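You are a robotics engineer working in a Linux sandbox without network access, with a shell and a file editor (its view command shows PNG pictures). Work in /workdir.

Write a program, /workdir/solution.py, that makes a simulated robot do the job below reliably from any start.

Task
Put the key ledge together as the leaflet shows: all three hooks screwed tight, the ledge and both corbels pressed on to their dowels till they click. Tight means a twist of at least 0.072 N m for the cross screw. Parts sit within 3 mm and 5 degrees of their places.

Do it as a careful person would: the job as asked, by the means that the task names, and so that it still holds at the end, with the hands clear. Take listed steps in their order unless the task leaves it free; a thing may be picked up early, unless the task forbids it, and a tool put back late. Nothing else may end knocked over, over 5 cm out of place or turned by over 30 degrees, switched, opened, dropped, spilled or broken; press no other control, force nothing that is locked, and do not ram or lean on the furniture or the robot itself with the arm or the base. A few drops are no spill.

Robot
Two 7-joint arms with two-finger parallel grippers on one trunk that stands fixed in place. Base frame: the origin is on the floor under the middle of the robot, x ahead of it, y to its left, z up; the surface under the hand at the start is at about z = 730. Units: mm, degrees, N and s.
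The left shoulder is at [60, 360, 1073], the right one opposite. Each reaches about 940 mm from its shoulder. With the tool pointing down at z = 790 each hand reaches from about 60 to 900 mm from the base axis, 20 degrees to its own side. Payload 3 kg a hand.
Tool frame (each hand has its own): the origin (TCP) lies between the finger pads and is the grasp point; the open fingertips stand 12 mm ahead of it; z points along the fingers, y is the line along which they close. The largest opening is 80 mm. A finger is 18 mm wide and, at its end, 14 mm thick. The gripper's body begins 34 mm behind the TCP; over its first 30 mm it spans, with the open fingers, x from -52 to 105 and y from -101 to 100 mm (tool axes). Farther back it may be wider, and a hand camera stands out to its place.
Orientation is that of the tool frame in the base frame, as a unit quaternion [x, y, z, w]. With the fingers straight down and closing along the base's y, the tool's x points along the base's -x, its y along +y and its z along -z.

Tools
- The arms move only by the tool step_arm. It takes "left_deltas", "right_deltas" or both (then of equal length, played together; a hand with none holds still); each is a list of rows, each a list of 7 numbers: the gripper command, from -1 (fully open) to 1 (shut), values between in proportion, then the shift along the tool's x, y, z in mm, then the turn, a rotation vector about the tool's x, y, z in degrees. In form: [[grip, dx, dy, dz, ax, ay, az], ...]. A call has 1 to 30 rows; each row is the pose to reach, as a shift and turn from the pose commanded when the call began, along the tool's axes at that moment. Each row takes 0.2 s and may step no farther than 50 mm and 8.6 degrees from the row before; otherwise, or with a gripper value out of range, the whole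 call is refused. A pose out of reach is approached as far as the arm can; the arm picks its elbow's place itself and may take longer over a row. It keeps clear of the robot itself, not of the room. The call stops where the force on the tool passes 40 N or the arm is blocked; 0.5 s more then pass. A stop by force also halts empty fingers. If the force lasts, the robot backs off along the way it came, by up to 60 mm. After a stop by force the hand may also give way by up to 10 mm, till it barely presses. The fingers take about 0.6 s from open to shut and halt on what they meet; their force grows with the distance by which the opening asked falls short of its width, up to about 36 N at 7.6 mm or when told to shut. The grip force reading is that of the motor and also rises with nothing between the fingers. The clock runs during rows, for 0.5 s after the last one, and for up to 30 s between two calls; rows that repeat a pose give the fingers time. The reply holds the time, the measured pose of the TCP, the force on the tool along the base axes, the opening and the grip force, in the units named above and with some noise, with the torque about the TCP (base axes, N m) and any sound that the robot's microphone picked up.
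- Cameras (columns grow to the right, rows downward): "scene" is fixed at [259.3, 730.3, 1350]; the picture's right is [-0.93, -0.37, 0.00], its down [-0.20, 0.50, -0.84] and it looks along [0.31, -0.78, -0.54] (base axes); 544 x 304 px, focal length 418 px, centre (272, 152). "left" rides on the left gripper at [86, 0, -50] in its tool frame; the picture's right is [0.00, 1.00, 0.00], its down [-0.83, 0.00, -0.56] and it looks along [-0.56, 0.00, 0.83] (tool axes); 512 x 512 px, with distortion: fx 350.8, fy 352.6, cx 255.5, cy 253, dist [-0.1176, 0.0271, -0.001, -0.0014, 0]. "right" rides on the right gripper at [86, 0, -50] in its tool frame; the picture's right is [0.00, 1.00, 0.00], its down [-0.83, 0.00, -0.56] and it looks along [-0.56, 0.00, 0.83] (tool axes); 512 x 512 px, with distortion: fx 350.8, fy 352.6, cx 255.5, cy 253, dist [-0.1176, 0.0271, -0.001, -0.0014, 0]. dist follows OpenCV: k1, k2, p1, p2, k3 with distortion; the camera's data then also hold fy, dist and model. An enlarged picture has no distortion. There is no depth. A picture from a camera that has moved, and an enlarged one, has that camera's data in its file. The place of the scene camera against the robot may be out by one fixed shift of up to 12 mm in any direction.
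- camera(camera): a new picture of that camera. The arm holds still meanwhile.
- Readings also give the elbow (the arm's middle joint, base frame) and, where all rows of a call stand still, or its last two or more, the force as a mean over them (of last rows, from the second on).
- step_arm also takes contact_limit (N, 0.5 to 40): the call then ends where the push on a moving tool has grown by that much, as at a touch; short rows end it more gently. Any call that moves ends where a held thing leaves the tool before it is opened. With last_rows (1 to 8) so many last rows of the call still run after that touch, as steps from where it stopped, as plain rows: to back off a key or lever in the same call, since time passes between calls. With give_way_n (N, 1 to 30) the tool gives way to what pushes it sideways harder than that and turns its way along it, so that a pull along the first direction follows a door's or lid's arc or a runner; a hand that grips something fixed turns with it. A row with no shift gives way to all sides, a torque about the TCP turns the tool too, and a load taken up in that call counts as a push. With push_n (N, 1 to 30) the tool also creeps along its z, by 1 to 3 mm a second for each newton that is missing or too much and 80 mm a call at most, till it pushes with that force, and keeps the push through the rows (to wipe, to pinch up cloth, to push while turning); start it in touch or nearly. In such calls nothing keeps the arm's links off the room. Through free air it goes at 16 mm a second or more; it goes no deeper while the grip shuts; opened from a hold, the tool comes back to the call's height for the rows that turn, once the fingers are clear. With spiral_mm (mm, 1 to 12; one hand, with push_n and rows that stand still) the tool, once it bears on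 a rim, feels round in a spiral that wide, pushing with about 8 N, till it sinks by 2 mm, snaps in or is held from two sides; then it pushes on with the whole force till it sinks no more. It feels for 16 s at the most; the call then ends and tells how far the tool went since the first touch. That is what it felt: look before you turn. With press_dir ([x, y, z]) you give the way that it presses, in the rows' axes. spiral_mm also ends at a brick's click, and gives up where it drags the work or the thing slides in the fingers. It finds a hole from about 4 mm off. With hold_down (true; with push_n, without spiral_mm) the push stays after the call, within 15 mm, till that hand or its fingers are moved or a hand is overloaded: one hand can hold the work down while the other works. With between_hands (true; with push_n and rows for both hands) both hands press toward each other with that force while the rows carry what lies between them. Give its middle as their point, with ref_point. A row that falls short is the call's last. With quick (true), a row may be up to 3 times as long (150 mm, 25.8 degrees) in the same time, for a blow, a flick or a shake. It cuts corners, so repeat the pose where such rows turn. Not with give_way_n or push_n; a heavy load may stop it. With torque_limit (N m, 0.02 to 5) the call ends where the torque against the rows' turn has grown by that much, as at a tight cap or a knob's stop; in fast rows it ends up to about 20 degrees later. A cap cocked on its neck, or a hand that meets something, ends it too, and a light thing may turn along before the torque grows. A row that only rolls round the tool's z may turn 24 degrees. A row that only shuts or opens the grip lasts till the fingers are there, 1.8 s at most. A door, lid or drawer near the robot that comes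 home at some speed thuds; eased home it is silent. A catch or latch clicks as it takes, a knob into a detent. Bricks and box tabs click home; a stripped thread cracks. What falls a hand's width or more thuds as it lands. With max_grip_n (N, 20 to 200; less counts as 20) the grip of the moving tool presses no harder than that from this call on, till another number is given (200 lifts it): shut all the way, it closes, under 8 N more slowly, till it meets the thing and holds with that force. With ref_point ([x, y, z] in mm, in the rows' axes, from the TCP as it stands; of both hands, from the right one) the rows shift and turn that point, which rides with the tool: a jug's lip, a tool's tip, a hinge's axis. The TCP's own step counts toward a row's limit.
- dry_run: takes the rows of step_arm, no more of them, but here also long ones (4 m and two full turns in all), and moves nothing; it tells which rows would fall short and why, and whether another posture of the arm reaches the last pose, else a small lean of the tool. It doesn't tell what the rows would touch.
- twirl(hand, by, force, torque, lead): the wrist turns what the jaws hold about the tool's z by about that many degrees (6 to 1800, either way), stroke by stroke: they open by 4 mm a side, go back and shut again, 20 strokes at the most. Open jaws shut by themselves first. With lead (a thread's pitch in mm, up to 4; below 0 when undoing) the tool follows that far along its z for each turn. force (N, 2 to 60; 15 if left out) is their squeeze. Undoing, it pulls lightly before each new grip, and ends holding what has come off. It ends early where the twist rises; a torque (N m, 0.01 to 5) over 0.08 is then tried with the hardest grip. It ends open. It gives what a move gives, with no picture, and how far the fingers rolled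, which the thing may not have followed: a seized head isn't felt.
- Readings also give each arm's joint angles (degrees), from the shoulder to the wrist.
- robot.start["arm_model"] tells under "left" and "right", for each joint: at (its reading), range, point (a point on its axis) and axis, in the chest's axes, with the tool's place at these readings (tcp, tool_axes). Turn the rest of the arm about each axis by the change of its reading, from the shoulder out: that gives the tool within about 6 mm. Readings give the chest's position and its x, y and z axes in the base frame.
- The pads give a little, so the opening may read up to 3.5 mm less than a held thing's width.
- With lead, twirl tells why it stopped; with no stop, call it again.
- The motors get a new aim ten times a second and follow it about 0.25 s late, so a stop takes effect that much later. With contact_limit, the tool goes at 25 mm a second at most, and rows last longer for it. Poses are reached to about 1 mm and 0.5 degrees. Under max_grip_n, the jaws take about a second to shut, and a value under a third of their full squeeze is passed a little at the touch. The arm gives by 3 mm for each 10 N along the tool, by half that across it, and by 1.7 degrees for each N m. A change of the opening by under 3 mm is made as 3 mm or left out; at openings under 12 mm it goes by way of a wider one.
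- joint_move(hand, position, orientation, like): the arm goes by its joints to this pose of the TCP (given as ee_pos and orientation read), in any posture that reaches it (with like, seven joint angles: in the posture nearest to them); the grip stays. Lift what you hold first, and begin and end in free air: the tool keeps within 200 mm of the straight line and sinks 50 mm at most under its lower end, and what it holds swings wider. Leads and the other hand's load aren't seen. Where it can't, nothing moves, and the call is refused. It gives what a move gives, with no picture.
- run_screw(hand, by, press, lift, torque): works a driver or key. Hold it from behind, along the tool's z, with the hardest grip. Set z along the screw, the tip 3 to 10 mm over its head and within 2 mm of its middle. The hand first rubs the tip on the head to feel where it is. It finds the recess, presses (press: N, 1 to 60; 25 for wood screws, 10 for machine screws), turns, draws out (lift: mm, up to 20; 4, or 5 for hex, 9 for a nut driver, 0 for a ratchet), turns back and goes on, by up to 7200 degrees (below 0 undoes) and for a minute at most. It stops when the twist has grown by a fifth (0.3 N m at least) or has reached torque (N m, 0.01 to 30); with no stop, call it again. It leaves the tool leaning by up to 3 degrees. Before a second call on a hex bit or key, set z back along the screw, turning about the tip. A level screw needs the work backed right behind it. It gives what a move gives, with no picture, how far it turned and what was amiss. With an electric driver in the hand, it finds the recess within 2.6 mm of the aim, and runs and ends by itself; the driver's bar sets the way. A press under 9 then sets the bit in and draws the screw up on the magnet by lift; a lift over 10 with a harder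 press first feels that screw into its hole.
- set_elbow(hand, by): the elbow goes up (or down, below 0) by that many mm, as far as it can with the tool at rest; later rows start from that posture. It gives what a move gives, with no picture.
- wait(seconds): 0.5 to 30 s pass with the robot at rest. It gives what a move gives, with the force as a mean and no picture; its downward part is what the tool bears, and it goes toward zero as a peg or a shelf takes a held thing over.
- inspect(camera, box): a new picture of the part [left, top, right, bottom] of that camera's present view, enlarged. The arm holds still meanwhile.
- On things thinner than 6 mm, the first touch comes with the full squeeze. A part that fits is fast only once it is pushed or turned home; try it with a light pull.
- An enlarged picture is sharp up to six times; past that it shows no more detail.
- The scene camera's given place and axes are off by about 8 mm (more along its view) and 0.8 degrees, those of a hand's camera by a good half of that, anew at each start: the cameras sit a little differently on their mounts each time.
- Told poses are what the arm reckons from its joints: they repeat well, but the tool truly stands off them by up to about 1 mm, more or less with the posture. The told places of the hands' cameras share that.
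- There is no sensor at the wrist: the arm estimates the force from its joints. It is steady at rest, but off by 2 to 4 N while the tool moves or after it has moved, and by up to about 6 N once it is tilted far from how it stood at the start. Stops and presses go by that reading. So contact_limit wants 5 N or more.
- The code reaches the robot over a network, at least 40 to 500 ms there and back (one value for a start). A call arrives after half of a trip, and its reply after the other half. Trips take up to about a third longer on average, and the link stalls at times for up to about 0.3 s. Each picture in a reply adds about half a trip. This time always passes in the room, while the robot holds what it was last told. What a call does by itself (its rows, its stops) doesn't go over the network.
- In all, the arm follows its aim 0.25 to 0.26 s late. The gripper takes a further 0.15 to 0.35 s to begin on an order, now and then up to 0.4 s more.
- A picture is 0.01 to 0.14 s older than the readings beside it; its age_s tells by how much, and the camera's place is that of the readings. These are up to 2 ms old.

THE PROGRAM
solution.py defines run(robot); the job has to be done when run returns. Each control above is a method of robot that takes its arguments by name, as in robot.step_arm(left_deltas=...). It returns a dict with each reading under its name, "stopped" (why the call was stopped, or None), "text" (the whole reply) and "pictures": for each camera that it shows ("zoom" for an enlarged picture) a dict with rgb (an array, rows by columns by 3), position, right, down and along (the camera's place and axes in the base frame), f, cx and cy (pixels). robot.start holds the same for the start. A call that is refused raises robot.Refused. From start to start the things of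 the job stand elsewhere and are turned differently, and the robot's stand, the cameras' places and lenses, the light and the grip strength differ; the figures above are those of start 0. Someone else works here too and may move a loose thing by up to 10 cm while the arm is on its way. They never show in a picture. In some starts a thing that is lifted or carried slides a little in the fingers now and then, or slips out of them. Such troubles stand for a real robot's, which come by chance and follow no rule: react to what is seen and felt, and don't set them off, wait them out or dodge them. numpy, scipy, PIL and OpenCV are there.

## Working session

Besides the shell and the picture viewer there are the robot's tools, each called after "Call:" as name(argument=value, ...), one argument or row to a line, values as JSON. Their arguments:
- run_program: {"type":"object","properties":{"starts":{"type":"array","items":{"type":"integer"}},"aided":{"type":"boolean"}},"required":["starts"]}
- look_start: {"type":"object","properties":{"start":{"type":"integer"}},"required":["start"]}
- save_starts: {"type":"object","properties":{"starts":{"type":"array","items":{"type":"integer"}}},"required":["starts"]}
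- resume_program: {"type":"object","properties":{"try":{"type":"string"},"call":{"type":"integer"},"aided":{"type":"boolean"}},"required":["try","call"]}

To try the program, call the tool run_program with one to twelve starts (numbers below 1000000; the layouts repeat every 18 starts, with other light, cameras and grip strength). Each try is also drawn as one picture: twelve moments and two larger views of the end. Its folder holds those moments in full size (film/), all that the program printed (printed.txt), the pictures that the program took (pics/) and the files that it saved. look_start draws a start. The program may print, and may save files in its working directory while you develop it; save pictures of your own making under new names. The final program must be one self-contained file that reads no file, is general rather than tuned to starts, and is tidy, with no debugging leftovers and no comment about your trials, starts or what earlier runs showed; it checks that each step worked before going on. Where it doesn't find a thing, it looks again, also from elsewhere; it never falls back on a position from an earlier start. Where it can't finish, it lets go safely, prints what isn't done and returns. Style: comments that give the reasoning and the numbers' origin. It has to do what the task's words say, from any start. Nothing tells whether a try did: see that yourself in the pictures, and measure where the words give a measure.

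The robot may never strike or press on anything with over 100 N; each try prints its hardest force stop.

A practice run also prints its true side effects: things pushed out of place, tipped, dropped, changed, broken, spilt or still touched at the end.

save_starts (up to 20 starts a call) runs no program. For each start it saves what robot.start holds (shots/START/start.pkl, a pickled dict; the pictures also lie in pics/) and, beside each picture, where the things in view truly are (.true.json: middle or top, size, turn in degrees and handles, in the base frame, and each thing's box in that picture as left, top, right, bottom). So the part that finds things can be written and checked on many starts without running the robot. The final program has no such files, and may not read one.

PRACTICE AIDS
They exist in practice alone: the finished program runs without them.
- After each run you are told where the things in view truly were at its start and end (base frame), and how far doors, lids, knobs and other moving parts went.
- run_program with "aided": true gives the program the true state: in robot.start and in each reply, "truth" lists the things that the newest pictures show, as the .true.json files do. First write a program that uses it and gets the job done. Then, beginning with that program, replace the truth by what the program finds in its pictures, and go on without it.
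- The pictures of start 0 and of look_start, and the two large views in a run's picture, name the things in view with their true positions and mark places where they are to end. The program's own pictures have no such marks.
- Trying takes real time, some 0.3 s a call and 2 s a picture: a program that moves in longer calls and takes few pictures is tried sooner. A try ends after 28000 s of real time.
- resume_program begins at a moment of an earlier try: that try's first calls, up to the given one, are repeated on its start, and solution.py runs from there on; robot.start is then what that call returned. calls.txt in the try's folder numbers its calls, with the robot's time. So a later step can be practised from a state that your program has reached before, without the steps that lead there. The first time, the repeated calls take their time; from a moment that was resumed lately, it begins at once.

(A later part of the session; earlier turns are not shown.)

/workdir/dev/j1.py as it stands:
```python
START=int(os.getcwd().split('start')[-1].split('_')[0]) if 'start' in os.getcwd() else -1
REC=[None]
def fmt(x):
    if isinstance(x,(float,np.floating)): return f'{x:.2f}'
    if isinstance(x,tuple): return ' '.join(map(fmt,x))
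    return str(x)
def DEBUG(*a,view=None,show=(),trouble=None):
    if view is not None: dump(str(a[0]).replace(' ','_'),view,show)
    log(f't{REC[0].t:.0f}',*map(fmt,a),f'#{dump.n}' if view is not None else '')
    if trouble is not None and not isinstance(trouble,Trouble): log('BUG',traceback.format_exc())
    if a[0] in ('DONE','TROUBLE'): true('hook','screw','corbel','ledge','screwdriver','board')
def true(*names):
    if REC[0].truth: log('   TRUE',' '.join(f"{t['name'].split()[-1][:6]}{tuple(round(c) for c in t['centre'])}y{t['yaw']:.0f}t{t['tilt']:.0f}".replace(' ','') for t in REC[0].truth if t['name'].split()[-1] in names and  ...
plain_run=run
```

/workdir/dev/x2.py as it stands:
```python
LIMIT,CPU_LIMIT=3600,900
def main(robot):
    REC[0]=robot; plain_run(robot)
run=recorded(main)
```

```bash
cd /workdir && cat src/j_job.py
```

```text
# -------------------------------------------------------------------- the job

SCREW_TORQUE = 0.15
PRESS_FORCE = 28     # push fits take 24 N at the most
MOST_STEPS, MOST_TURNS = 50, 7  # the job has 14 steps; the rest is for trying again
HANDLE_GRASP = frame((0, 0, DRIVER_BALANCE), rot(Y, -90))
BUTT_GRASP = frame((0, 0, DRIVER_BUTT + 33), rot(Z, 180))  # the butt rests against the palm

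HOOK_SEATS = [frame((x, y, BOARD_TOP - POCKET_DEPTH)) for x, y in POCKETS]
SCREW_SEATS = [frame(hole) for hole in SCREW_HOLES]
SEATS = {HOOKS: HOOK_SEATS, SCREWS: SCREW_SEATS, CORBELS: [frame((*seat, BOARD_TOP)) for seat in CORBEL_SEATS],
         LEDGES: [frame((*LEDGE_SEAT, BOARD_TOP))]}


def handover_pose(worker):
    """Of the screwdriver between the hands: its butt points up toward the hand that works it."""
    z = unit((0, -worker.side, -1))
    y = -worker.side * X
    return frame((520, -80 * worker.side, 890) - DRIVER_BALANCE * z, np.array([np.cross(y, z), y, z]).T)


class Job(Porter):

    def __init__(self, robot):
        super().__init__(robot)
        self.tight = set()
        self.focus = None  # the part being worked on
        self.driver_home = None
        self.driver_out = False
        self.silent = []   # parts that were pressed on without a click

    def parts(self, kind):
        return [part for part in self.bench.parts if part.kind is kind]

    def on_seat(self, kind, seat):
        return next((part for part in self.parts(kind)
                     if part.seat is not None and np.linalg.norm((part.seat - seat)[:2, 3]) < 10), None)

    # ---- mounting

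    def next_part(self, kind, turn):
        """A loose part and a free seat. Both are paired from left to right, which keeps the ways short."""
        loose = sorted((part for part in self.parts(kind) if part.seat is None and not part.lost),
                       key=lambda part: -part.pose[1, 3])
        seats = [seat for seat in SEATS[kind] if not self.on_seat(kind, seat)]
        if not loose:
            raise Trouble(f'no loose {kind.name} is in sight')
        return loose[turn % len(loose)], seats[turn % len(loose)]

    def bring(self, part, seat, hover):
        """Fetches a part and holds it near its seat, shifted by hover (board axes).
        Gives the hand, and the seat with the turn that suits it."""
        bench = self.bench
        self.focus = part

        def fuss(tools):
            """An upright hand sees the seat best and presses straightest. From
            behind a hook's curl the camera sees neither its plate nor its hole."""
            blind = (part.kind in (HOOKS, SCREWS)) & (tools[:, :3, 0] @ bench.board[:3, 0] < 0)
            return np.where(blind, np.inf, (lean_of(tools) / 25) ** 2)

        hand = self.fetch(part, self.station(part, bench.board @ seat, fuss=fuss))
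        seat = spun(seat, (inv(bench.board) @ hand.leg.target)[:3, 1])
        tool = lambda shift: bench.board @ shifted(seat, shift) @ inv(hand.hold)
        self.travel(hand, tool(hover + 20 * Z))
        views = []
        for stop in (hover, hover * Z):
            views.append(hand.picture())
            self.locate_board(views, apply(bench.board, seat[:3, 3]))
            self.measure_load(hand)
            if bench.relief(part).room(apply(tool(0 * Z), finger_points(hand.gap))) < -1 or lean_of(tool(0 * Z)) > 60:
                raise Trouble(f'the {part.kind.name} has slid too far in the fingers')
            hand.move(shifted(tool(stop), Z * max(hand.aim[2, 3] - tool(stop)[2, 3], 0)), tool(stop), step=12, settle=3)
        return hand, seat

    def lower(self, hand, target, start, end, step=0.7):
        """Lets the load down on its target from height start till it touches; gives its height then."""
        tool = target @ inv(hand.hold)
        hand.move(shifted(tool, start * Z), step=8)
        hand.trim(tool)
        miss = hand.pose[:3, 3] - tool[:3, 3]
        hand.touch((end - start) * Z, 5, step)
        hand.call('wait', seconds=0.5)
        DEBUG('lowered', miss, hand.pose[:3, 3] - tool[:3, 3], hand.read('force'))
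        return hand.pose[2, 3] - tool[2, 3]

    def misfit(self, hand, part, seat, slack):
        """The pose of a part against its seat, as the hand sees it from where it is and from a side."""
        bench = self.bench
        views, middle = [], apply(bench.board @ seat, part.shape.middle)
        swung = (frame(middle, rot(Z, turn)) @ frame(-middle) @ hand.aim for turn in (75, -75))
        for tool in (None, min(swung, key=hand.strain)):
            if tool is not None:
                self.travel(hand, tool)
            self.locate_board([hand.picture()], middle)
            view = hand.zoom(apply(bench.board @ seat, part.shape.corners), 12)
            view.tool = inv(bench.board) @ view.tool  # the arm's error differs between the two
            views.append(view)
        others = [(shape, inv(bench.board) @ pose) for shape, pose in bench.solids(part)]
        match = max((refine(views, part.shape, start, slack, reaches, others)
                     for start, reaches in ((seat, FINE[1:]), (shifted(seat, 2 * Z), (4,) + FINE))), key=lambda match: match.share)
        DEBUG('misfit', part.kind.name, (inv(seat) @ match.pose)[:3, 3], turn_vector(inv(seat) @ match.pose), match.share, view=views[1], show=[(part.shape, match.pose)])
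        part.pose, part.lost = bench.board @ match.pose, match.share < 0.6
        if part.lost:
            raise Trouble(f"the {part.kind.name} isn't at its seat")
        return inv(seat) @ match.pose

    def mount_hook(self, turn):
        """The pocket is only 0.6 mm longer than the hook at each end. So the hook goes in tipped, with
        its curl's end 2.4 mm short of the wall; it is slid against that wall and then falls flat."""
        hook, seat = self.next_part(HOOKS, turn)
        tipped = seat @ frame((1.8 - HOOK_END) * X, rot(Y, -6)) @ frame(HOOK_END * X)
        hand, _ = self.bring(hook, tipped, 14 * Z)
        for aside in (0, 1.2, -1.2):
            if self.lower(hand, self.bench.board @ shifted(tipped, aside * Y), 6, -3) < 0.6 * POCKET_DEPTH:
                break
            hand.move(shifted(hand.aim, 3 * Z))
        hand.move(shifted(hand.aim, -3 * self.bench.board[:3, 0]), step=1)
        self.release(hand, 45)
        misfit = self.misfit(hand, hook, seat, (2, 2, 2, 4, 4, 3))
        # With one end on the rim it would be tipped by 3.6 degrees.
        if misfit[2, 3] > 1.3 or angle(misfit[:3, 2], Z) > 1.8 or np.linalg.norm(misfit[:2, 3]) > 2:
            raise Trouble("the hook isn't down in its pocket")
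        hook.seat = seat

    def hole_seen(self, hand, seat):
        """The seat of a screw as the hook's hole shows it, for the hook has some play in its pocket."""
        bench = self.bench
        hook = self.on_seat(HOOKS, seat @ frame(-HOOK_HOLE * np.linalg.inv(seat[:3, :3]) @ X))
        place = bench.place_of(hook)
        view = hand.zoom(apply(place, box_corners((-6, 24), (-9, 9), (0, HOOK_PLATE))), 8)
        others = [(hand.load.shape, view.tool @ hand.hold)] if hand.load else []
        match = refine([view], HOOK, place, [1.5, 1.5, 0.5, 0.2, 0.2, 1], FINE[1:] + (0.4,), others)
        DEBUG('hole', (match.pose - place)[:3, 3], match.share, view=view, show=[(HOOK, match.pose)] + others)
        if match.share < 0.5:
            hook.pose, hook.seat = place, None
            raise Trouble('a hook has left its pocket')
        hole = (HOOK_HOLE, 0, HOOK_PLATE)
        return shifted(bench.board @ seat, apply(match.pose, hole) - apply(place, hole)), view

    def insert_screw(self, turn):
        screw, seat = self.next_part(SCREWS, turn)
        hand, seat = self.bring(screw, seat, (SCREW_DROP + 10) * Z)
        target, _ = self.hole_seen(hand, seat)
        for _ in range(5):
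            if self.lower(hand, target, SCREW_DROP + 3, -4) < SCREW_DROP - 6:
                break
            # The tip stands on the plate. As both are at one height, one picture tells how far it is from the hole.
            self.measure_load(hand)
            hole, view = self.hole_seen(hand, seat)
            tip = apply(view.tool, hand.hold[:3, 3])
            seen = view.on_level(view.project(tip), hole[2, 3] + SCREW_DROP)[0]
            target = shifted(hole, (tip - seen) * (1, 1, 0))
            DEBUG('tip', seen - hole[:3, 3])
            self.back_off(hand, 4)
        else:
            raise Trouble("the screw doesn't find its hole")
        self.release(hand, 45)
        misfit = self.misfit(hand, screw, seat, (1, 1, 2, 1, 1, 0.01))
        if np.linalg.norm(misfit[:2, 3]) > 3 or misfit[2, 3] > 4:
            raise Trouble("the screw isn't in its hole")
        screw.seat = seat

    def press(self, hand, force, way=24):
        hand.play([shifted(hand.aim, -k * Z) for k in range(1, way + 1)], contact_limit=force)

    def press_on(self, kind, turn):
        """Presses a corbel or the ledge on to its dowels till it clicks."""
        part, seat = self.next_part(kind, turn)
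        # The ledge passes the corbels with 1 mm to spare, so it comes in from behind.
        hand, seat = self.bring(part, seat, (DOWEL_HEIGHT + 8) * Z + 14 * X * (kind is LEDGES))
        target, clicks = self.bench.board @ seat, hand.clicks
        height = lambda: (hand.pose @ hand.hold - target)[2, 3]
        if self.lower(hand, target, DOWEL_HEIGHT + 3, -1, 1.2) > DOWEL_HEIGHT / 2:
            self.press(hand, PRESS_FORCE / 2)  # the dowels' tapered ends draw the loose board into line
            DEBUG('nudged', height())
        if height() > DOWEL_HEIGHT / 2:
            hand.play([hand.aim] * 3, push_n=PRESS_FORCE, spiral_mm=6, press_dir=list(hand.aim[:3, :3].T @ -Z))
            DEBUG('spiralled', height())
        for force in (PRESS_FORCE, PRESS_FORCE + 6):
            if hand.clicks == clicks and height() < DOWEL_HEIGHT / 2:
                self.press(hand, force, 18)
        DEBUG('pressed', (hand.pose @ hand.hold - target)[:3, 3], hand.read('force'), hand.clicks - clicks)
        if hand.clicks == clicks and height() > DOWEL_HEIGHT / 2:
            raise Trouble(f"the {kind.name} doesn't find its dowels")
        self.release(hand, 45)
        if hand.clicks == clicks:
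            misfit = self.misfit(hand, part, seat, (2, 2, 3, 2, 2, 2))
            if misfit[2, 3] > 4 or abs(misfit[0, 3]) > 3 or turn_between(misfit, frame()) > 4:
                raise Trouble(f"the {kind.name} isn't on its dowels")
        part.seat = seat
        if hand.clicks == clicks or kind is LEDGES:
            self.silent.append(part)
            heard = hand.clicks > clicks
            for spot in [(0, y, LEDGE_HEIGHT) for y in (120, -120)] if kind is LEDGES else [(25, 0, 54)]:
                heard |= self.thumb(apply(self.bench.place_of(part), spot))
            if heard:
                self.silent.remove(part)

    def thumb(self, point):
        """Presses on a point with shut fingers; tells whether that made a click."""
        relief = self.bench.relief()
        tools = np.array([frame(point + 15 * Z, upright(yaw, lean)) @ frame(-FINGERTIP * Z)
                          for yaw in range(0, 360, 30) for lean in range(-20, 21, 5)])
        free = relief.room(apply_each(tools, PALM_POINTS), 9) > 25
        costs = [np.where(free, hand.strain(tools) + (lean_of(tools) / 15) ** 2 + np.linalg.norm(point - hand.shoulder) / 500,
                          np.inf) for hand in self.hands]
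        h, n = np.unravel_index(np.argmin(costs), np.shape(costs))
        hand = self.hands[h]
        clicks = hand.clicks
        self.make_way(hand)
        hand.shut()
        self.travel(hand, tools[n])
        self.press(hand, PRESS_FORCE + 4, 30)
        DEBUG('thumbed', hand.name, apply(hand.pose, FINGERTIP * Z) - point, hand.clicks - clicks)
        self.back_off(hand, 30)
        hand.open()
        return hand.clicks > clicks

    # ---- the screwdriver

    def hand_over(self, giver, taker, worker):
        """Passes the screwdriver between a hand that holds it by the side and the worker, which holds it from behind."""
        driver, place = giver.load, handover_pose(worker)
        grasp, giver_grasp = (BUTT_GRASP, HANDLE_GRASP) if taker is worker else (HANDLE_GRASP, BUTT_GRASP)
        self.park(taker)
        spin = spun(place, (place @ giver_grasp)[:3, 1] * np.sign(giver.hold[1, 1]))
        self.travel(giver, spin @ inv(giver.hold))
        self.measure_load(giver)
        giver.move(spin @ inv(giver.hold))
        taker.open()
        taker.move(place @ grasp @ frame(-160 * Z), place @ grasp @ frame(-70 * Z), settle=3)
        pose = spun(giver.pose @ giver.hold, place[:3, 1])
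        view = taker.zoom(apply(pose, DRIVER.corners))
        match = refine([view], DRIVER, pose, [2, 2, 2, 1, 1, 1], (4,) + FINE, giver.body)
        DEBUG('handover', (match.pose - pose)[:3, 3], angle(match.pose[:3, 2], pose[:3, 2]), match.share, view=view, show=[(DRIVER, match.pose)])
        if match.share < 0.45 or not giver.holding:
            raise Trouble("the screwdriver isn't seen in the other hand")
        pose = spun(match.pose, place[:3, 1])
        tool = pose @ grasp
        taker.move(tool @ frame(-40 * Z), step=15)
        taker.touch(40 * tool[:3, 2], 10, 4)
        DEBUG('taker at', (inv(tool) @ taker.pose)[:3, 3])
        taker.shut()
        taker.load, taker.leg = driver, giver.leg._replace(hand=taker, grasp=grasp, width=32)
        taker.hold = squared(inv(taker.pose) @ pose, grasp)
        DEBUG('taken', taker.gap, taker.read('force'), giver.read('force'))
        if not taker.holding:
            taker.load = None
            raise Trouble("the other hand didn't get the screwdriver")
        giver.open(60)
        giver.load = None
        giver.move(giver.aim @ frame(-110 * Z), step=25)
        self.park(giver)

    def driving_pose(self, hand, tip, point):
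        """The upright tool pose that puts the bit's tip (tool frame) at a point. The camera
        looks from the side, where no hook hides the screw."""
        tools = [frame(point - upright(yaw) @ tip, upright(yaw)) for yaw in (-90, 90)]
        return min(tools, key=hand.strain)

    def take_driver(self):
        """Has the screwdriver put into the hand that reaches all screws best, and gives that hand."""
        driver = self.focus = self.parts(DRIVERS)[0]
        holder = next((hand for hand in self.hands if hand.load is driver), None)
        self.driver_out = True
        if holder and holder.hold[2, 2] > 0.9:
            # Each stint of turning tips the handle a little farther between the pads; a new grip sets it straight.
            if np.linalg.norm(apply(holder.hold, DRIVER_TIP * Z)[:2]) > 4.5:
                self.hand_over(holder, self.other(holder), holder)
                self.hand_over(self.other(holder), holder, holder)
            return holder
        heads = [apply(self.bench.board, seat[:3, 3]) + SCREW_LENGTH * Z for seat in SCREW_SEATS]
        tip = (DRIVER_TIP - BUTT_GRASP[2, 3]) * Z
        # The right hand picks the screwdriver up, so the left gets it with less ado.
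        worker = min(self.hands, key=lambda hand: (hand is self.right) * 1.0 + max(
            hand.strain(self.driving_pose(hand, tip, head + 20 * Z)) for head in heads))
        giver = self.other(worker)
        if not holder:
            if driver.lost:
                raise Trouble("the screwdriver isn't in sight")
            if self.driver_home is None:
                self.driver_home = driver.pose
            place = handover_pose(worker)
            across = (place @ HANDLE_GRASP)[:3, :3]
            goal = Station(DRIVERS, [place], self.hands, self.bench.relief(driver), lambda tools: np.where(
                np.einsum('nij,ij->n', tools[:, :3, :3], across) > 1 + 2 * np.cos(np.radians(11)), 0, np.inf))
            goal.costs[self.hands.index(worker)] = np.inf
            holder = self.fetch(driver, goal)
        self.hand_over(holder, worker, worker)
        return worker

    def aim_driver(self, hand, seat):
        """Sets the tip 8.5 mm over a seated screw's head; the head stands up to 5 mm higher."""
        bench = self.bench
        tip = lambda: apply(hand.hold, DRIVER_TIP * Z)
        over = lambda place, height: self.driving_pose(hand, tip(), place[:3, 3] + Z * (SCREW_DROP + 4 + height))
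        self.travel(hand, over(bench.board @ seat, 45))
        self.measure_load(hand)
        self.locate_board([hand.picture()], apply(bench.board, seat[:3, 3]))
        hand.move(over(bench.board @ seat, 45), over(bench.board @ seat, 24), step=15, settle=3)
        place, view = self.hole_seen(hand, seat)
        hook = bench.board @ frame(seat[:3, 3] + (-HOOK_HOLE, 0, SCREW_DROP - HOOK_PLATE))
        match = max((refine([view], SCREW, shifted(place, -sunk * Z), [0.5, 0.5, 1.5, 0.5, 0.5, 0.01], FINE[2:] + (0.3,),
                            [(HOOK, hook), (BOARD, bench.board), (DRIVER, view.tool @ hand.hold)])
                     for sunk in (0, 2.5, 5)), key=lambda match: match.share)
        DEBUG('head', (match.pose - place)[:3, 3], match.share, 'tip', tip(), view=view, show=[(SCREW, match.pose)])
        if match.share < 0.5:
            screw = self.on_seat(SCREWS, seat)
            screw.pose, screw.seat, screw.lost = place, None, True
            raise Trouble('a screw has left its hole')
        tool = over(place, 8.5)
        hand.move(tool, step=8)
        hand.trim(tool)

    def tighten(self, turn):
        """A screw takes six turns, and one stint of run_screw makes about two."""
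        n = next(n for n in range(len(SCREW_SEATS)) if n not in self.tight)
        for _ in range(8):
            hand = self.take_driver()
            self.make_way(hand)
            self.aim_driver(hand, SCREW_SEATS[n])
            reply = hand.call('run_screw', hand=hand.name, by=7200, press=10, lift=4, torque=SCREW_TORQUE)
            hand.aim = hand.pose
            tip = apply(inv(self.bench.board @ SCREW_SEATS[n]) @ hand.pose @ hand.hold, DRIVER_TIP * Z)
            DEBUG('driven', tip, attitude(hand.pose))
            hand.move(shifted(hand.aim, 30 * Z), step=6)
            # The twist must have risen with the head down on the plate; the bit then ends 2 mm over the plate.
            if 'twist has' in reply['text'] and tip[2] < SCREW_DROP + 4:
                self.tight.add(n)
                return
            if reply['stopped']:
                DEBUG('odd stop', reply['stopped'])
        raise Trouble("the screw doesn't get tight")

    def return_driver(self, turn):
        driver = self.focus = self.parts(DRIVERS)[0]
        home = self.driver_home
        hand = next((hand for hand in self.hands if hand.load is driver), None)
        if hand and hand.hold[2, 2] > 0.9:
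            self.hand_over(hand, self.other(hand), hand)
            hand = self.other(hand)
        if hand:
            self.put(hand, spun(hand.leg.source, hand.leg.source[:3, 1] * np.sign(hand.hold[1, 1])))
        elif driver.lost:
            raise Trouble("the screwdriver isn't in sight")
        at_home = lambda: np.linalg.norm((driver.pose - home)[:3, 3]) < 20 and angle(driver.pose[:3, 2], home[:3, 2]) < 12
        if not at_home():
            hand = self.fetch(driver, self.station(driver, home))
            self.put(hand, hand.leg.target)
        if hand:
            match = self.sight(hand, driver, driver.pose, [4, 4, 1.5, 3, 3, 4])
            driver.pose, driver.lost = match.pose, match.share < 0.5
        if driver.lost or not at_home():
            raise Trouble("the screwdriver isn't back in its place")
        self.driver_out = False

    # ---- the order of things

    def to_do(self):
        """What is left, in the leaflet's order, as pairs of words and the step that does one piece of it."""
        if self.bench is None or not self.bench.parts:
            return [('find the kit and put it together', lambda turn: self.survey())]
        loose = lambda kind: sum(part.seat is None for part in self.parts(kind))
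        steps = [(loose(HOOKS), f'set {loose(HOOKS)} hook(s) into the pockets', self.mount_hook),
                 (loose(SCREWS), f'put {loose(SCREWS)} screw(s) in', self.insert_screw),
                 (len(self.tight) < 3, f'tighten {3 - len(self.tight)} screw(s)', self.tighten),
                 (loose(CORBELS), f'press {loose(CORBELS)} corbel(s) on', partial(self.press_on, CORBELS)),
                 (loose(LEDGES), 'press the ledge on', partial(self.press_on, LEDGES))]
        steps = [(words, step) for left, words, step in steps if left]
        if self.driver_out:
            steps.insert(int(bool(steps) and steps[0][1] == self.tighten), ('put the screwdriver back', self.return_driver))
        return steps

    def free_hands(self):
        """Gets the hands away from the work, and puts back what they hold but for the screwdriver."""
        stuck = [hand for hand in self.hands if hand.stuck]
        for hand in self.hands:
            hand.aim = hand.pose
            part = hand.load
            if part and not hand.holding:
                part.pose, part.lost, hand.load = hand.pose @ hand.hold, True, None
            if not hand.load and hand.gap < 70:
                hand.open(max(hand.gap, hand.leg.width if hand.leg else 0) + 8)
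            if hand.pose[2, 3] < self.bench.mat[2, 3] + 130:
                with suppress(Trouble):
                    self.back_off(hand, 30 if hand.load else 60)
                hand.aim = hand.pose
        for hand in self.hands:
            if hand.wound_up or hand in stuck:
                self.unwind(hand)
            if hand.load and hand.load.kind is not DRIVERS:
                self.put(hand, hand.leg.source, measure=False)

    def recover(self, turn):
        """Frees the hands and looks at the bench again."""
        where = [] if self.focus is None else [apply(self.focus.pose, self.focus.shape.middle)]
        where = [apply(hand.pose @ hand.hold, hand.load.shape.middle) for hand in self.hands
                 if hand.load and not hand.holding] + where
        self.free_hands()
        if where:
            self.look_round(where[0])
        if any(part.lost for part in self.bench.parts):
            self.look_everywhere(turn)
        for screw, seat in product(self.parts(SCREWS), SCREW_SEATS):  # it may have fallen into its hole
            if (screw.seat is None and not screw.lost and not self.on_seat(SCREWS, seat) and screw.pose[2, 2] > 0.95
                    and np.linalg.norm((screw.pose - self.bench.board @ seat)[:3, 3]) < 4):
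                screw.seat = seat

    def work(self):
        """Does step after step. After a trouble it looks round and tries again, in another way if there is one."""
        turn = 0
        for _ in range(MOST_STEPS):
            if turn > MOST_TURNS or not self.to_do():
                break
            try:
                if turn and self.bench and self.bench.parts:
                    self.recover(turn)
                self.leg = None
                self.to_do()[0][1](turn)
                turn, self.failed = 0, []
                DEBUG('DONE', self.to_do()[0][0] if self.to_do() else 'all')
            except Exception as trouble:
                print(f'Trouble: {trouble}.')
                DEBUG('TROUBLE', trouble, trouble=trouble)
                turn += 1
                self.failed += [self.leg] if self.leg else []

    def clear_away(self):
        """Leaves the hands empty and clear of the work, whether the job is done or not."""
        if self.bench is None:
            return
        for _ in range(3):
            with suppress(Exception):
                self.free_hands()
                if any(hand.load for hand in self.hands):
                    self.return_driver(0)
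                for hand in self.hands:
                    self.park(hand)
                return


def run(robot):
    job = Job(robot)
    job.work()
    job.clear_away()
    left = [words for words, _ in job.to_do()] + [f'no click was heard from a {part.kind.name}' for part in job.silent]
    print('Not done: ' + '; '.join(left) + '.' if left else 'The key ledge is put together.')
```

```bash
cd /workdir && dev/mk.sh dev/j1.py dev/x2.py && cat dev/rec.py && cat src/h_work.py src/i_carry.py
```

```text
# ---- dev only
import pickle, time, traceback, os
np.set_printoptions(suppress=True, precision=2, linewidth=170)
LOG = []
REPLAY = None  # (tape file, calls)
LIMIT, CPU_LIMIT = 600, 400  # seconds of real and of processor time for a test
T0 = time.time()
def log(*a):
    with open('log.txt', 'a') as f: f.write(f'{time.time()-T0:5.0f} ' + ' '.join(str(x) for x in a) + '\n')
class TimeUp(BaseException): pass
def time_up(*a): raise TimeUp()
def pack(r):
    return {**r, 'pictures': {k: {**p, 'rgb': cv2.imencode('.png', p['rgb'])[1]} for k, p in (r.get('pictures') or {}).items()}}
def unpack(r):
    return {**r, 'pictures': {k: {**p, 'rgb': p['rgb'] if p['rgb'].ndim == 3 else cv2.imdecode(p['rgb'], 1)} for k, p in (r.get('pictures') or {}).items()}}
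def vpack(v):
    d = dict(v.__dict__); d.pop('tones'); d['rgb'] = cv2.imencode('.png', v.rgb)[1]; return d
class Recorder:
    def __init__(s, robot):
        s.robot, s.start, s.Refused, s.tape, s.old = robot, robot.start, robot.Refused, [], []
        if REPLAY:
            s.start, old = pickle.load(open(REPLAY[0], 'rb')); s.old = old[:REPLAY[1]]
        s.truth = s.start.get('truth'); s.t = 0
    def __getattr__(s, name):
        def f(**kw):
            n = len(s.tape)
            if n < len(s.old) and s.old[n][0] != name:
                if name in ('step_arm', 'dry_run'):
                    log('replay: extra', name, n); return dict([r for m, k, r in s.tape if m == name and not isinstance(r, str)][-1])
                while n < len(s.old) and s.old[n][0] in ('step_arm', 'dry_run'): log('replay: skipped', n + 1); s.tape.append(s.old[n]); n += 1
            if n < len(s.old):
                if s.old[n][0] != name: raise RuntimeError(f'replay differs at {n+1}: {s.old[n][0]} vs {name}')
                r = s.old[n][2]
                if isinstance(r, str): s.tape.append(s.old[n]); raise s.Refused(r)
                if n + 1 == len(s.old): log('---- live from here')
            else:
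                try: r = getattr(s.robot, name)(**kw)
                except s.robot.Refused as e:
                    s.tape.append((name, kw, str(e))); log('REFUSED', name, e); raise
            s.tape.append((name, kw, r if n < len(s.old) else pack(r)))
            if r.get('truth'): s.truth = r['truth']
            s.t = r.get('time') or s.t
            extra = [l for l in r['text'].split('\n') if not l.startswith(('time:', 'left_', 'right_', 'chest ', 'truth', 'taken')) and 'joints allow' not in l and 'every row is in reach' not in l and 'cy of its own' not in l]
            extra = [l for l in extra if l]
            if extra and name not in ('camera', 'inspect'): log(f'  [{len(s.tape)} {name} t={r.get("time")}]', ' | '.join(extra)[:500].replace("; the commanded pose now lies on the row's line, as far along as the tool got", ''))
            return unpack(r)
        return f
def dump(name, view, items, others=()):
    im = np.ascontiguousarray(view.rgb[:, :, ::-1]).copy()
    for shape, pose in items:
        p, t = view.visible(shape, pose, view.fingers + list(others))
        if len(p):
            for u in view.project(apply(pose, p)):
                cv2.circle(im, (int(round(u[0] * 16)), int(round(u[1] * 16))), 12, (0, 255, 0), -1, cv2.LINE_AA, 4)
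    dump.n = getattr(dump, 'n', 0) + 1
    cv2.imwrite(f'd{dump.n:03d}_{name}.jpg', im)
def recorded(main):
    def run(robot):
        import signal, threading
        guard = threading.Timer(LIMIT + 200, os._exit, [3]); guard.daemon = True; guard.start()
        try:
            signal.signal(signal.SIGALRM, time_up); signal.signal(signal.SIGPROF, time_up)
            signal.setitimer(signal.ITIMER_REAL, LIMIT); signal.setitimer(signal.ITIMER_PROF, CPU_LIMIT)
        except ValueError: log('no signals')
        rec = Recorder(robot)
        try: main(rec)
        except (Exception, TimeUp): log(traceback.format_exc()); print(traceback.format_exc()[-200:])
        signal.setitimer(signal.ITIMER_REAL, 0); signal.setitimer(signal.ITIMER_PROF, 0); guard.cancel()
        log('end; robot time', rec.t, 'cpu', round(time.process_time()))
        pickle.dump((rec.start, rec.tape), open('tape.pkl', 'wb'))
    return run


# ------------------------------------------------------- moving and looking about

# Survey views of a hand: the point looked at (on the mat, y toward the hand's side), yaw, lean, distance.
# The first four cover that side of the table, the last three show the back board from close by.
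SURVEY = ((-40, 300, 0, -10, 330), (0, 300, 80, -10, 330), (-110, 120, 60, -5, 320), (-110, 120, -60, -5, 320),
          (-10, 110, -70, 0, 190), (-10, 110, 70, 0, 190), (-10, 80, 0, 15, 260))
FINE = (3, 2, 1.5, 1, 0.7, 0.5)  # search widths for enlarged pictures


class Scout:
    """Moves the hands about the bench and keeps the knowledge of it up to date."""

    def __init__(self, robot):
        readings = dict(robot.start)
        self.hands = self.left, self.right = [Hand(robot, name, readings) for name in ('left', 'right')]
        self.bench = None

    def other(self, hand):
        return self.right if hand is self.left else self.left

    # ---- moving

    def level_for(self, hand, stops):
        """The height at which the hand, with its load, clears everything on its way through the stops."""
        relief = self.bench.relief(hand.load)
        body = [PALM_POINTS, finger_points(hand.gap)]
        if hand.load:
            body.append(apply(hand.hold, hand.load.shape.skin[::7]))
        poses = [hand.aim]
        for stop in stops:
            poses += hand.path(poses[-1], stop, 10, 5)
        poses = np.array(poses)
        points = np.hstack([apply_each(poses, np.vstack(body)), hand.wrist(poses)[0][:, None] + WRIST_BALL])
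        # Things may stand where they aren't known to: an empty hand stays above the tallest,
        # a load, which shouldn't have far to fall, above the hooks.
        floor = self.bench.mat[2, 3] + (45 if hand.load else 75)
        room = np.minimum(relief.room(points, 9) - 10, points[..., 2].min(axis=1) - floor)
        return (poses[:, 2, 3] - room).max()

    def travel(self, hand, goal):
        """Up, over and down to the goal; by way of the table's front if the leaflet is in the way."""
        stops, level = [goal], self.level_for(hand, [goal])
        if level > max(hand.aim[2, 3], goal[2, 3]) + 90:
            detour = [shifted(hand.aim, -130 * X), shifted(goal, -130 * X), goal]
            if self.level_for(hand, detour) < level - 30:
                stops, level = detour, self.level_for(hand, detour)
        if level > 1150:
            raise Trouble(f'the {hand.name} hand has no free way')
        raised = [shifted(stop, Z * max(level - stop[2, 3], 0)) for stop in [hand.aim] + stops]
        hand.move(*raised, goal, step=30 if hand.load else ROW_MM, settle=3)

    def parking(self, hand):
        """On the hand's own side, out of the other's way and clear of the wall."""
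        return frame((380, max(hand.side * 440, self.bench.mat[1, 3] - 430), 1000), DOWN)

    def park(self, hand):
        if hand.wound_up and not hand.load:
            self.unwind(hand)
        if np.linalg.norm((hand.aim - self.parking(hand))[:3, 3]) > 30:
            self.travel(hand, self.parking(hand))

    def unwind(self, hand):
        """Sets the arm's posture back. Going by its joints, the tool may sink by 50 mm
        and stray by 200, so that is done high up and well away from the wall."""
        goal = shifted(self.parking(hand), (30, -140 * hand.side, 50))
        with suppress(Trouble):
            self.travel(hand, goal)
        hand.aim = hand.pose
        with suppress(Trouble):
            hand.move(shifted(hand.aim, max(950 - hand.aim[2, 3], 0) * Z))
        if hand.pose[2, 3] > 890:
            DEBUG('unwind', hand.name, hand.read('joint angles'), hand.pose[:3, 3])
            with suppress(Trouble):
                hand.swing_to(goal)
            DEBUG('unwound', hand.read('joint angles'), hand.pose[:3, 3])

    def make_way(self, hand):
        self.park(self.other(hand))
        if hand.wound_up and not hand.load:
            self.unwind(hand)

    def back_off(self, hand, height=60):
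        hand.move(shifted(hand.aim, height * way_out(hand.aim)), step=20, settle=3)

    def go_and_look(self, hand, target, distance, yaw, lean):
        """Brings the camera before a point; tells whether it could."""
        self.make_way(hand)
        for tool in hand.viewpoints(target, distance, yaw, lean)[:12]:
            if self.bench.relief(hand.load).room(apply(tool, PALM_POINTS), 9) > 25 and hand.can_reach(tool):
                self.travel(hand, tool)
                return True
        return False

    def free_hand(self, point):
        return min(self.hands, key=lambda hand: np.linalg.norm(point - hand.shoulder) + 400 * bool(hand.load))

    # ---- the first look

    def first_look(self):
        """Finds the back board from high above."""
        for x, y in ((420, 0), (520, -120), (520, 120)):
            for hand in sorted(self.hands, key=lambda hand: -hand.side * y):
                hand.move(frame((x, y + hand.side * 190, 1090), DOWN), settle=3)
            views = [hand.picture() for hand in self.hands]
            board = find_board(views, TABLE)
            if board is not None:
                return board, views
        raise Trouble("the back board isn't in sight")

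    def tour(self, hand, stops):
        return [hand.picture() for x, y, yaw, lean, distance in stops
                if self.go_and_look(hand, apply(self.bench.mat, (x, hand.side * y, 15)), distance, yaw, lean)]

    def calibrate(self, hand, views):
        """Finds how the camera truly sits on the hand, together with the back board's pose: the views
        agree on the board only with the right mount, and the finger pads tie the camera to the TCP."""
        hand.open(24)
        pads = [hand.zoom(apply(hand.pose, box_corners((-9, 9), (-24, 24), (-6, 12))), 2)]
        hand.open(70)
        pads += [hand.zoom(apply(hand.pose, box_corners((-9, 9), (35 * side, 49 * side), (-6, 12))), 4)
                 for side in (1, -1)]
        for close_ups, slack, reaches in (([], [5, 5, 8, 1, 1, 1, 5, 5, 2, 1], [10, 10, 8, 6, 4, 3, 2, 1, 1]),
                                          (pads, [3, 3, 3, 0.5, 0.5, 0.5, 3, 3, 3, 1], [2, 2, 1.5, 1, 0.7, 0.5, 0.3])):
            board = lambda x, start=self.bench.board: shifted(start @ frame(R=rot(Z, x[9])), x[6:9])
            mount = lambda x, start=hand.mount: start @ nudge(x)
            sights = [(view, BOARD, lambda x, tool=view.tool: (board(x), tool @ mount(x)), view.fingers)
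                      for view in views]
            sights += [(view, PADS[side], lambda x, at=side * view.gap / 2: (frame(at * Y), mount(x)), ())
                       for view in close_ups for side in (1, -1)]
            x, tally = fit(sights, slack, reaches)
            self.bench.board, hand.mount = board(x), mount(x)
        shares = tally[:len(views), 0] / np.maximum(tally[:len(views), 1], 1)
        DEBUG('calibrated', hand.name, self.bench.board[:3, 3], hand.mount[:3, 3], shares)
        if len(views) < 5 or np.sort(shares)[1] < 0.55:
            hand.mount = hand.told_mount
            raise Trouble(f"the {hand.name} camera's views of the back board disagree")
        for view in views:
            view.mount = hand.mount

    def survey(self):
        """Finds the mat and everything on it, and calibrates both hand cameras on the way."""
        board, first = self.first_look()
        bench = self.bench = Bench(board, board)
        bench.leaflet = board @ frame((170, 0, -MAT_HEIGHT))
        views, wide = [], list(first)
        for hand, overview in zip(self.hands[::-1], first[::-1]):
            seen = self.tour(hand, SURVEY)
            self.calibrate(hand, seen)
            overview.mount = hand.mount
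            views, wide = views + seen, wide + seen[:4]
        bench.mat = refine(views, MAT, bench.board, [3, 3, 1, 0.01, 0.01, 0.3], [5, 3, 2, 1.5], bench.flat()[1:]).pose
        mat = bench.mat
        # The ledge and the screwdriver are kept between chocks.
        ledge = refine(views, LEDGE, mat @ frame((120, 0, 0)), [2, 8, 1, 0.1, 1, 0.5], [8, 5, 3, 2, 1.5], bench.flat())
        driver = search(wide[2:6], DRIVER, [mat @ frame((-4, -290, 12), resting(DRIVERS.rests[0], yaw + flip))
                                            for yaw in range(-9, 10, 3) for flip in (0, 180)], grid(30, 3), 3.5)
        driver = refine(wide[2:6], DRIVER, driver, [3, 3, 2, 1, 1, 2], [4, 3, 2, 1.5], bench.flat())
        leaflet = search(wide, LEAFLET, [mat @ frame((185, 0, -MAT_HEIGHT), rot(Z, yaw)) for yaw in range(-6, 7, 2)],
                         grid(20, 4, [X])[:, None].repeat(71, 1).reshape(-1, 3) + np.tile(grid(140, 4, [Y]), (11, 1)),
                         5, [(LEDGE, ledge.pose)])
        bench.leaflet = refine(wide, LEAFLET, leaflet, [4, 4, 0.5, 0.1, 0.1, 1], [6, 4, 3, 2], [(LEDGE, ledge.pose)]).pose
        bench.parts = [Part(kind, match.pose if match.share > 0.5 else None)
                       for kind, match in ((LEDGES, ledge), (DRIVERS, driver))]
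        bench.parts += [Part(kind) for kind in [HOOKS] * 3 + [SCREWS] * 3 + [CORBELS] * 2]
        self.seek(views)

    # ---- finding things again

    def close_ups(self, spot, kind):
        hand = self.free_hand(spot)
        around = spot + box_corners(*[(-8 - kind.shape.size / 2, 8 + kind.shape.size / 2)] * 3)
        return [hand.zoom(around, 2) for yaw in (-50, 50)
                if self.go_and_look(hand, spot, 170 + kind.shape.size / 2, yaw, 10)]

    def seek(self, views, near=None):
        """Looks for the lost parts in the views: near a point, or else about the mat and then all over the table."""
        bench = self.bench
        table = np.mgrid[-360:260:3, -470:480:3, 0:1].reshape(3, -1).T
        by_mat = np.all(np.abs(table[:, :2]) < np.divide(MAT_SIZE, 2) + 75, axis=1)
        table = apply(bench.mat, table)
        for area in (table[by_mat], table) if near is None else [table[np.linalg.norm((table - near)[:, :2], axis=1) < 220]]:
            wanted = [part.kind for part in bench.parts if part.lost]
            if not (wanted and views and len(area)):
                return
            # A screw may lie on the plate of a mounted hook, so only its curl hides things.
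            hooks = [part for part in bench.parts if part.kind is HOOKS and part.seat is not None]
            flat = bench.flat() + [(HOOK, bench.place_of(hook)) for hook in hooks]
            tall = (bench.tall(*hooks, *(hand.load for hand in self.hands)) + [(LEAFLET, bench.leaflet)]
                    + [(CURL, bench.place_of(hook)) for hook in hooks])
            for kind, pose in find_parts(views, wanted, area, bench.ground(), flat, tall, self.close_ups):
                part = next(part for part in bench.parts if part.lost and part.kind is kind)
                part.pose, part.lost = pose, False
                DEBUG('found', kind.name, apply(pose, kind.shape.middle), pose[2, :3])

    def review(self, views, near=None):
        """Holds what is known against new views: what isn't where it was counts as lost, and is looked for."""
        bench = self.bench
        self.locate_board(views)
        for part in bench.parts:
            if not part.lost and part.seat is None and all(hand.load is not part for hand in self.hands):
                match = refine(views, part.shape, part.pose, [1.5] * 6, [2, 1.5, 1], bench.solids(part))
                DEBUG('review', part.kind.name, part.pose[:3, 3], match.share, match.length)
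                part.lost = match.share < 0.45 and match.length > 3 * part.shape.size
        self.seek(views, near)

    def look_round(self, point):
        hand = self.free_hand(point)
        point = np.r_[point[:2], self.bench.mat[2, 3] + 15]
        views = [hand.picture() for yaw, lean in ((-65, -5), (0, -15), (65, -5))
                 if self.go_and_look(hand, point, 290, yaw, lean)]
        self.review(views, point)

    def look_everywhere(self, turn):
        """The survey's wide views, with more toward the table's front, from other sides with each turn."""
        stops = [(x, y, yaw + 25 * (turn % 3 - 1), lean, distance) for x, y, yaw, lean, distance in
                 SURVEY[:4] + ((-220, 300, -45, -15, 330), (-220, 100, 45, -15, 330), (40, 90, 0, -15, 300))]
        self.review([view for hand in self.hands if not hand.load for view in self.tour(hand, stops)])

    def locate_board(self, views, near=None):
        """Fits the back board anew, best about the point near: it lies loose, and the arm's error differs from place to place."""
        bench = self.bench
        others = bench.tall(*(hand.load for hand in self.hands)) + [
            (hand.load.shape, hand.pose @ hand.hold) for hand in self.hands if hand.load]
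        about = None if near is None else frame(near)
        match = refine(views, BOARD, bench.board, [2, 2, 1, 0.1, 0.1, 0.4], FINE[:-1], others, about)
        if match.length > 300 and match.share < 0.55:
            poses = [bench.board @ frame(R=rot(Z, yaw)) for yaw in np.arange(-30, 31, 2)]
            board = search(views, BOARD, poses, grid(110, 5), 7, others)
            match = refine(views, BOARD, board, [5, 5, 1, 0.1, 0.1, 2], (8, 6, 4) + FINE[:-1], others)
            if match.share < 0.55:
                raise Trouble("the back board isn't where it was")
        DEBUG('board', match.pose[:3, 3] - bench.board[:3, 3], heading(match.pose[:, 0]), match.share, match.length)
        bench.board = match.pose

    def sight(self, hand, part, pose, slack):
        """The fit of a part that is expected at a pose, in a new enlarged picture."""
        view = hand.zoom(apply(pose, part.shape.corners), 12)
        others = self.bench.solids(part, hand.load)
        match = refine([view], part.shape, pose, slack, FINE, others)
        if match.share < 0.75:
            turns = [frame(pose[:3, 3], rot(Z, yaw) @ pose[:3, :3]) for yaw in np.arange(-3, 4) * 250 / part.shape.size]
            found = search([view], part.shape, turns, grid(10, 1), 1.5, others)
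            match = max(match, refine([view], part.shape, found, slack, FINE, others), key=worth)
        DEBUG('sight', part.kind.name, match.pose[:3, 3] - pose[:3, 3], turn_vector(match.pose @ inv(pose)), match.share, view=view, show=[(part.shape, match.pose)])
        return match


# ------------------------------------------------------------------- carrying

def way_out(tool):
    """Up, as far as the pads allow: a part slides from between them without touching."""
    return unit(Z - tool[2, 1] * tool[:3, 1])


def squared(hold, grasp):
    """Closing pads centre a part and turn its pinched faces flat to them."""
    pinch = hold @ grasp
    return frame(pinch[:3, 3] * (1, 0, 1), swing(pinch[:3, 1], Y) @ pinch[:3, :3]) @ inv(grasp)


class Porter(Scout):
    """Picks parts up and sets them down."""

    def __init__(self, robot):
        super().__init__(robot)
        self.leg = None   # the last one begun
        self.failed = []  # legs that ended in trouble

    def station(self, part, pose, **options):
        return Station(part.kind, twins(part.kind, pose), self.hands, self.bench.relief(part), **options)

    def next_leg(self, part, goal):
        """The best first leg of a part's way to a station that the arm can really do."""
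        relief = self.bench.relief(part)
        poses = twins(part.kind, part.pose)
        if part.kind is LEDGES:
            # Between its chocks the ledge can tip toward the robot by 10 degrees, which brings the wrist 40 mm nearer.
            back = unit(np.cross(Z, part.pose[:3, 1]) * np.sign(part.pose[1, 1]))
            foot = frame(part.pose[:3, 3] + 8 * back)
            poses += [foot @ frame(R=rot(np.cross(Z, back), tip)) @ inv(foot) @ part.pose for tip in (5, 10)]
        start = Station(part.kind, poses, self.hands, relief, lambda tools: 8 * np.abs(tools[:, 2, 1]))
        stops = lambda: list(relays(part.kind, self.bench.free_spots(part), self.hands, relief))
        refused = [(leg.hand, leg.source @ leg.grasp) for leg in self.failed]
        for leg in islice(legs(part.kind, start, goal, self.hands, stops), 400):
            tool = leg.source @ leg.grasp
            if len(refused) < 12 and not any(hand is leg.hand and turn_between(tool, tried) < 15
                                             and np.linalg.norm((tool - tried)[:3, 3]) < 40 for hand, tried in refused):
                self.make_way(leg.hand)
                if leg.hand.can_reach(shifted(tool, 70 * Z), tool, shifted(tool, 70 * Z),
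                                      shifted(leg.target @ leg.grasp, 70 * Z), leg.target @ leg.grasp):
                    return leg
                refused.append((leg.hand, tool))
        self.failed = []
        raise Trouble(f'no grasp is free for the {part.kind.name}')

    def pick(self, part, leg):
        """Takes a part as planned. Gives False if it lies too differently for that plan."""
        hand, before = leg.hand, part.pose
        tool = leg.source @ leg.grasp
        hand.open()
        self.travel(hand, shifted(tool, max(45, 0.4 * part.shape.size) * way_out(tool) - 20 * tool[:3, 2]))
        match = self.sight(hand, part, before, [4, 4, 0.7, 1, 1, 4] if self.is_level(part) else [4, 4, 1.5, 3, 3, 4])
        if match.share < 0.55:
            part.lost = True
            raise Trouble(f"the {part.kind.name} isn't where it was")
        part.pose = spun(match.pose, before[:3, 1]) if part.kind.turned else match.pose
        if self.is_level(part):
            part.pose = self.levelled(part)
        change = part.pose @ inv(before)
        if np.linalg.norm((change @ tool - tool)[:3, 3]) > 4 or turn_between(part.pose, before) > 6:
            return False
        tool = change @ tool
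        tipped = angle(leg.source[:3, 2], before[:3, 2]) > 1
        hand.open(leg.width + 2 * SPARE + 24 * tipped)
        hand.move(shifted(tool, 30 * way_out(tool)), step=25)
        hand.trim(shifted(tool, 30 * way_out(tool)), 0.6, 2)
        if hand.touch(-30 * way_out(tool), 8, 4) and hand.pose[2, 3] - tool[2, 3] > 2:
            raise Trouble(f'the fingers met something beside the {part.kind.name}')
        hand.shut()
        hand.load, hand.leg = part, leg._replace(source=change @ leg.source)
        hand.hold = squared(inv(hand.pose) @ hand.leg.source, leg.grasp)
        DEBUG('gripped', hand.name, hand.gap, leg.width, hand.pose[:3, 3] - tool[:3, 3], 'lean', lean_of(tool), hand.read('force'))
        if not hand.holding:
            raise Trouble(f"the fingers didn't get the {part.kind.name}")
        self.back_off(hand, 25)
        return True

    def levelled(self, part):
        """The part's pose, tipped to the nearest of its rests."""
        down = max((part.pose[:3, :3] @ unit(rest) for rest in part.kind.rests), key=lambda down: -down[2])
        if part.kind.turned and abs(part.pose[2, 2]) < 0.8:
            return part.pose
        middle = frame(apply(part.pose, part.shape.middle))
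        return middle @ frame(R=swing(down, -Z)) @ inv(middle) @ part.pose

    def is_level(self, part):
        return turn_between(part.pose, self.levelled(part)) < 4

    def fetch(self, part, goal):
        """Gets a part into a hand from which it can go to a station, setting it down on the way if need be."""
        for _ in range(7):
            leg = self.leg = self.next_leg(part, goal)
            if self.pick(part, leg):
                if leg.last:
                    return leg.hand
                self.put(leg.hand, leg.target)
        raise Trouble(f"the {part.kind.name} couldn't be turned as needed")

    def measure_load(self, hand):
        """A load may have slid or turned between the pads."""
        part = hand.load
        if not hand.holding:
            raise Trouble(f'the {part.kind.name} is no longer in the hand')
        view = hand.zoom(apply(hand.pose @ hand.hold, part.shape.corners), 12)
        fitted = lambda start: refine([view], part.shape, start, [2, 0.3, 2, 0.5, 3, 0.5], FINE + (0.4,), about=view.tool)
        match = fitted(view.tool @ hand.hold)
        if match.share < 0.93:
            # The lines that lie along the pads fit even after a slide, so a fair share proves little.
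            poses = [view.tool @ frame(R=rot(Y, turn)) @ hand.hold for turn in np.arange(-7, 8) * min(5, 350 / part.shape.size)]
            slid = fitted(search([view], part.shape, poses, grid(14, 1, view.tool[:3, [0, 2]].T), 1.5))
            if slid.share > match.share + 0.08 and slid.length > 0.7 * match.length:
                match = slid
        hold = inv(view.tool) @ match.pose
        DEBUG('load', part.kind.name, (hold @ inv(hand.hold))[:3, 3], turn_vector(hold @ inv(hand.hold)), match.share, hand.gap, view=view, show=[(part.shape, match.pose)])
        if match.share < (0.5 if part.kind in (LEDGES, DRIVERS) else 0.68):
            raise Trouble(f"the {part.kind.name} doesn't sit in the hand as it should")
        # The camera looks along the ledge and sees neither end, so it tells only a large slide.
        if part.kind is not LEDGES or turn_between(hold, hand.hold) > 3 or abs((hold @ inv(hand.hold))[2, 3]) > 3:
            hand.hold = spun(hold, hand.hold[:3, 1]) if part.kind.turned else hold

    def release(self, hand, height=60):
        part = hand.load
        part.pose = hand.pose @ hand.hold
        hand.open(hand.leg.width + 2 * SPARE)
        hand.load = None
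        self.back_off(hand, height)

    def put(self, hand, target, measure=True):
        """Sets the load down on the table, by touch."""
        part = hand.load
        self.travel(hand, shifted(target @ inv(hand.hold), 28 * Z))
        if measure:
            self.measure_load(hand)
            hand.move(shifted(target @ inv(hand.hold), 28 * Z))
        if not hand.touch(-21 * Z, 7, 3):
            hand.touch(-14 * Z, 5, 0.7)
        DEBUG('put', part.kind.name, (hand.pose @ hand.hold - target)[:3, 3], hand.read('force'))
        self.release(hand)
        part.pose = self.bench.ground().settle(part.shape, self.levelled(part))
```

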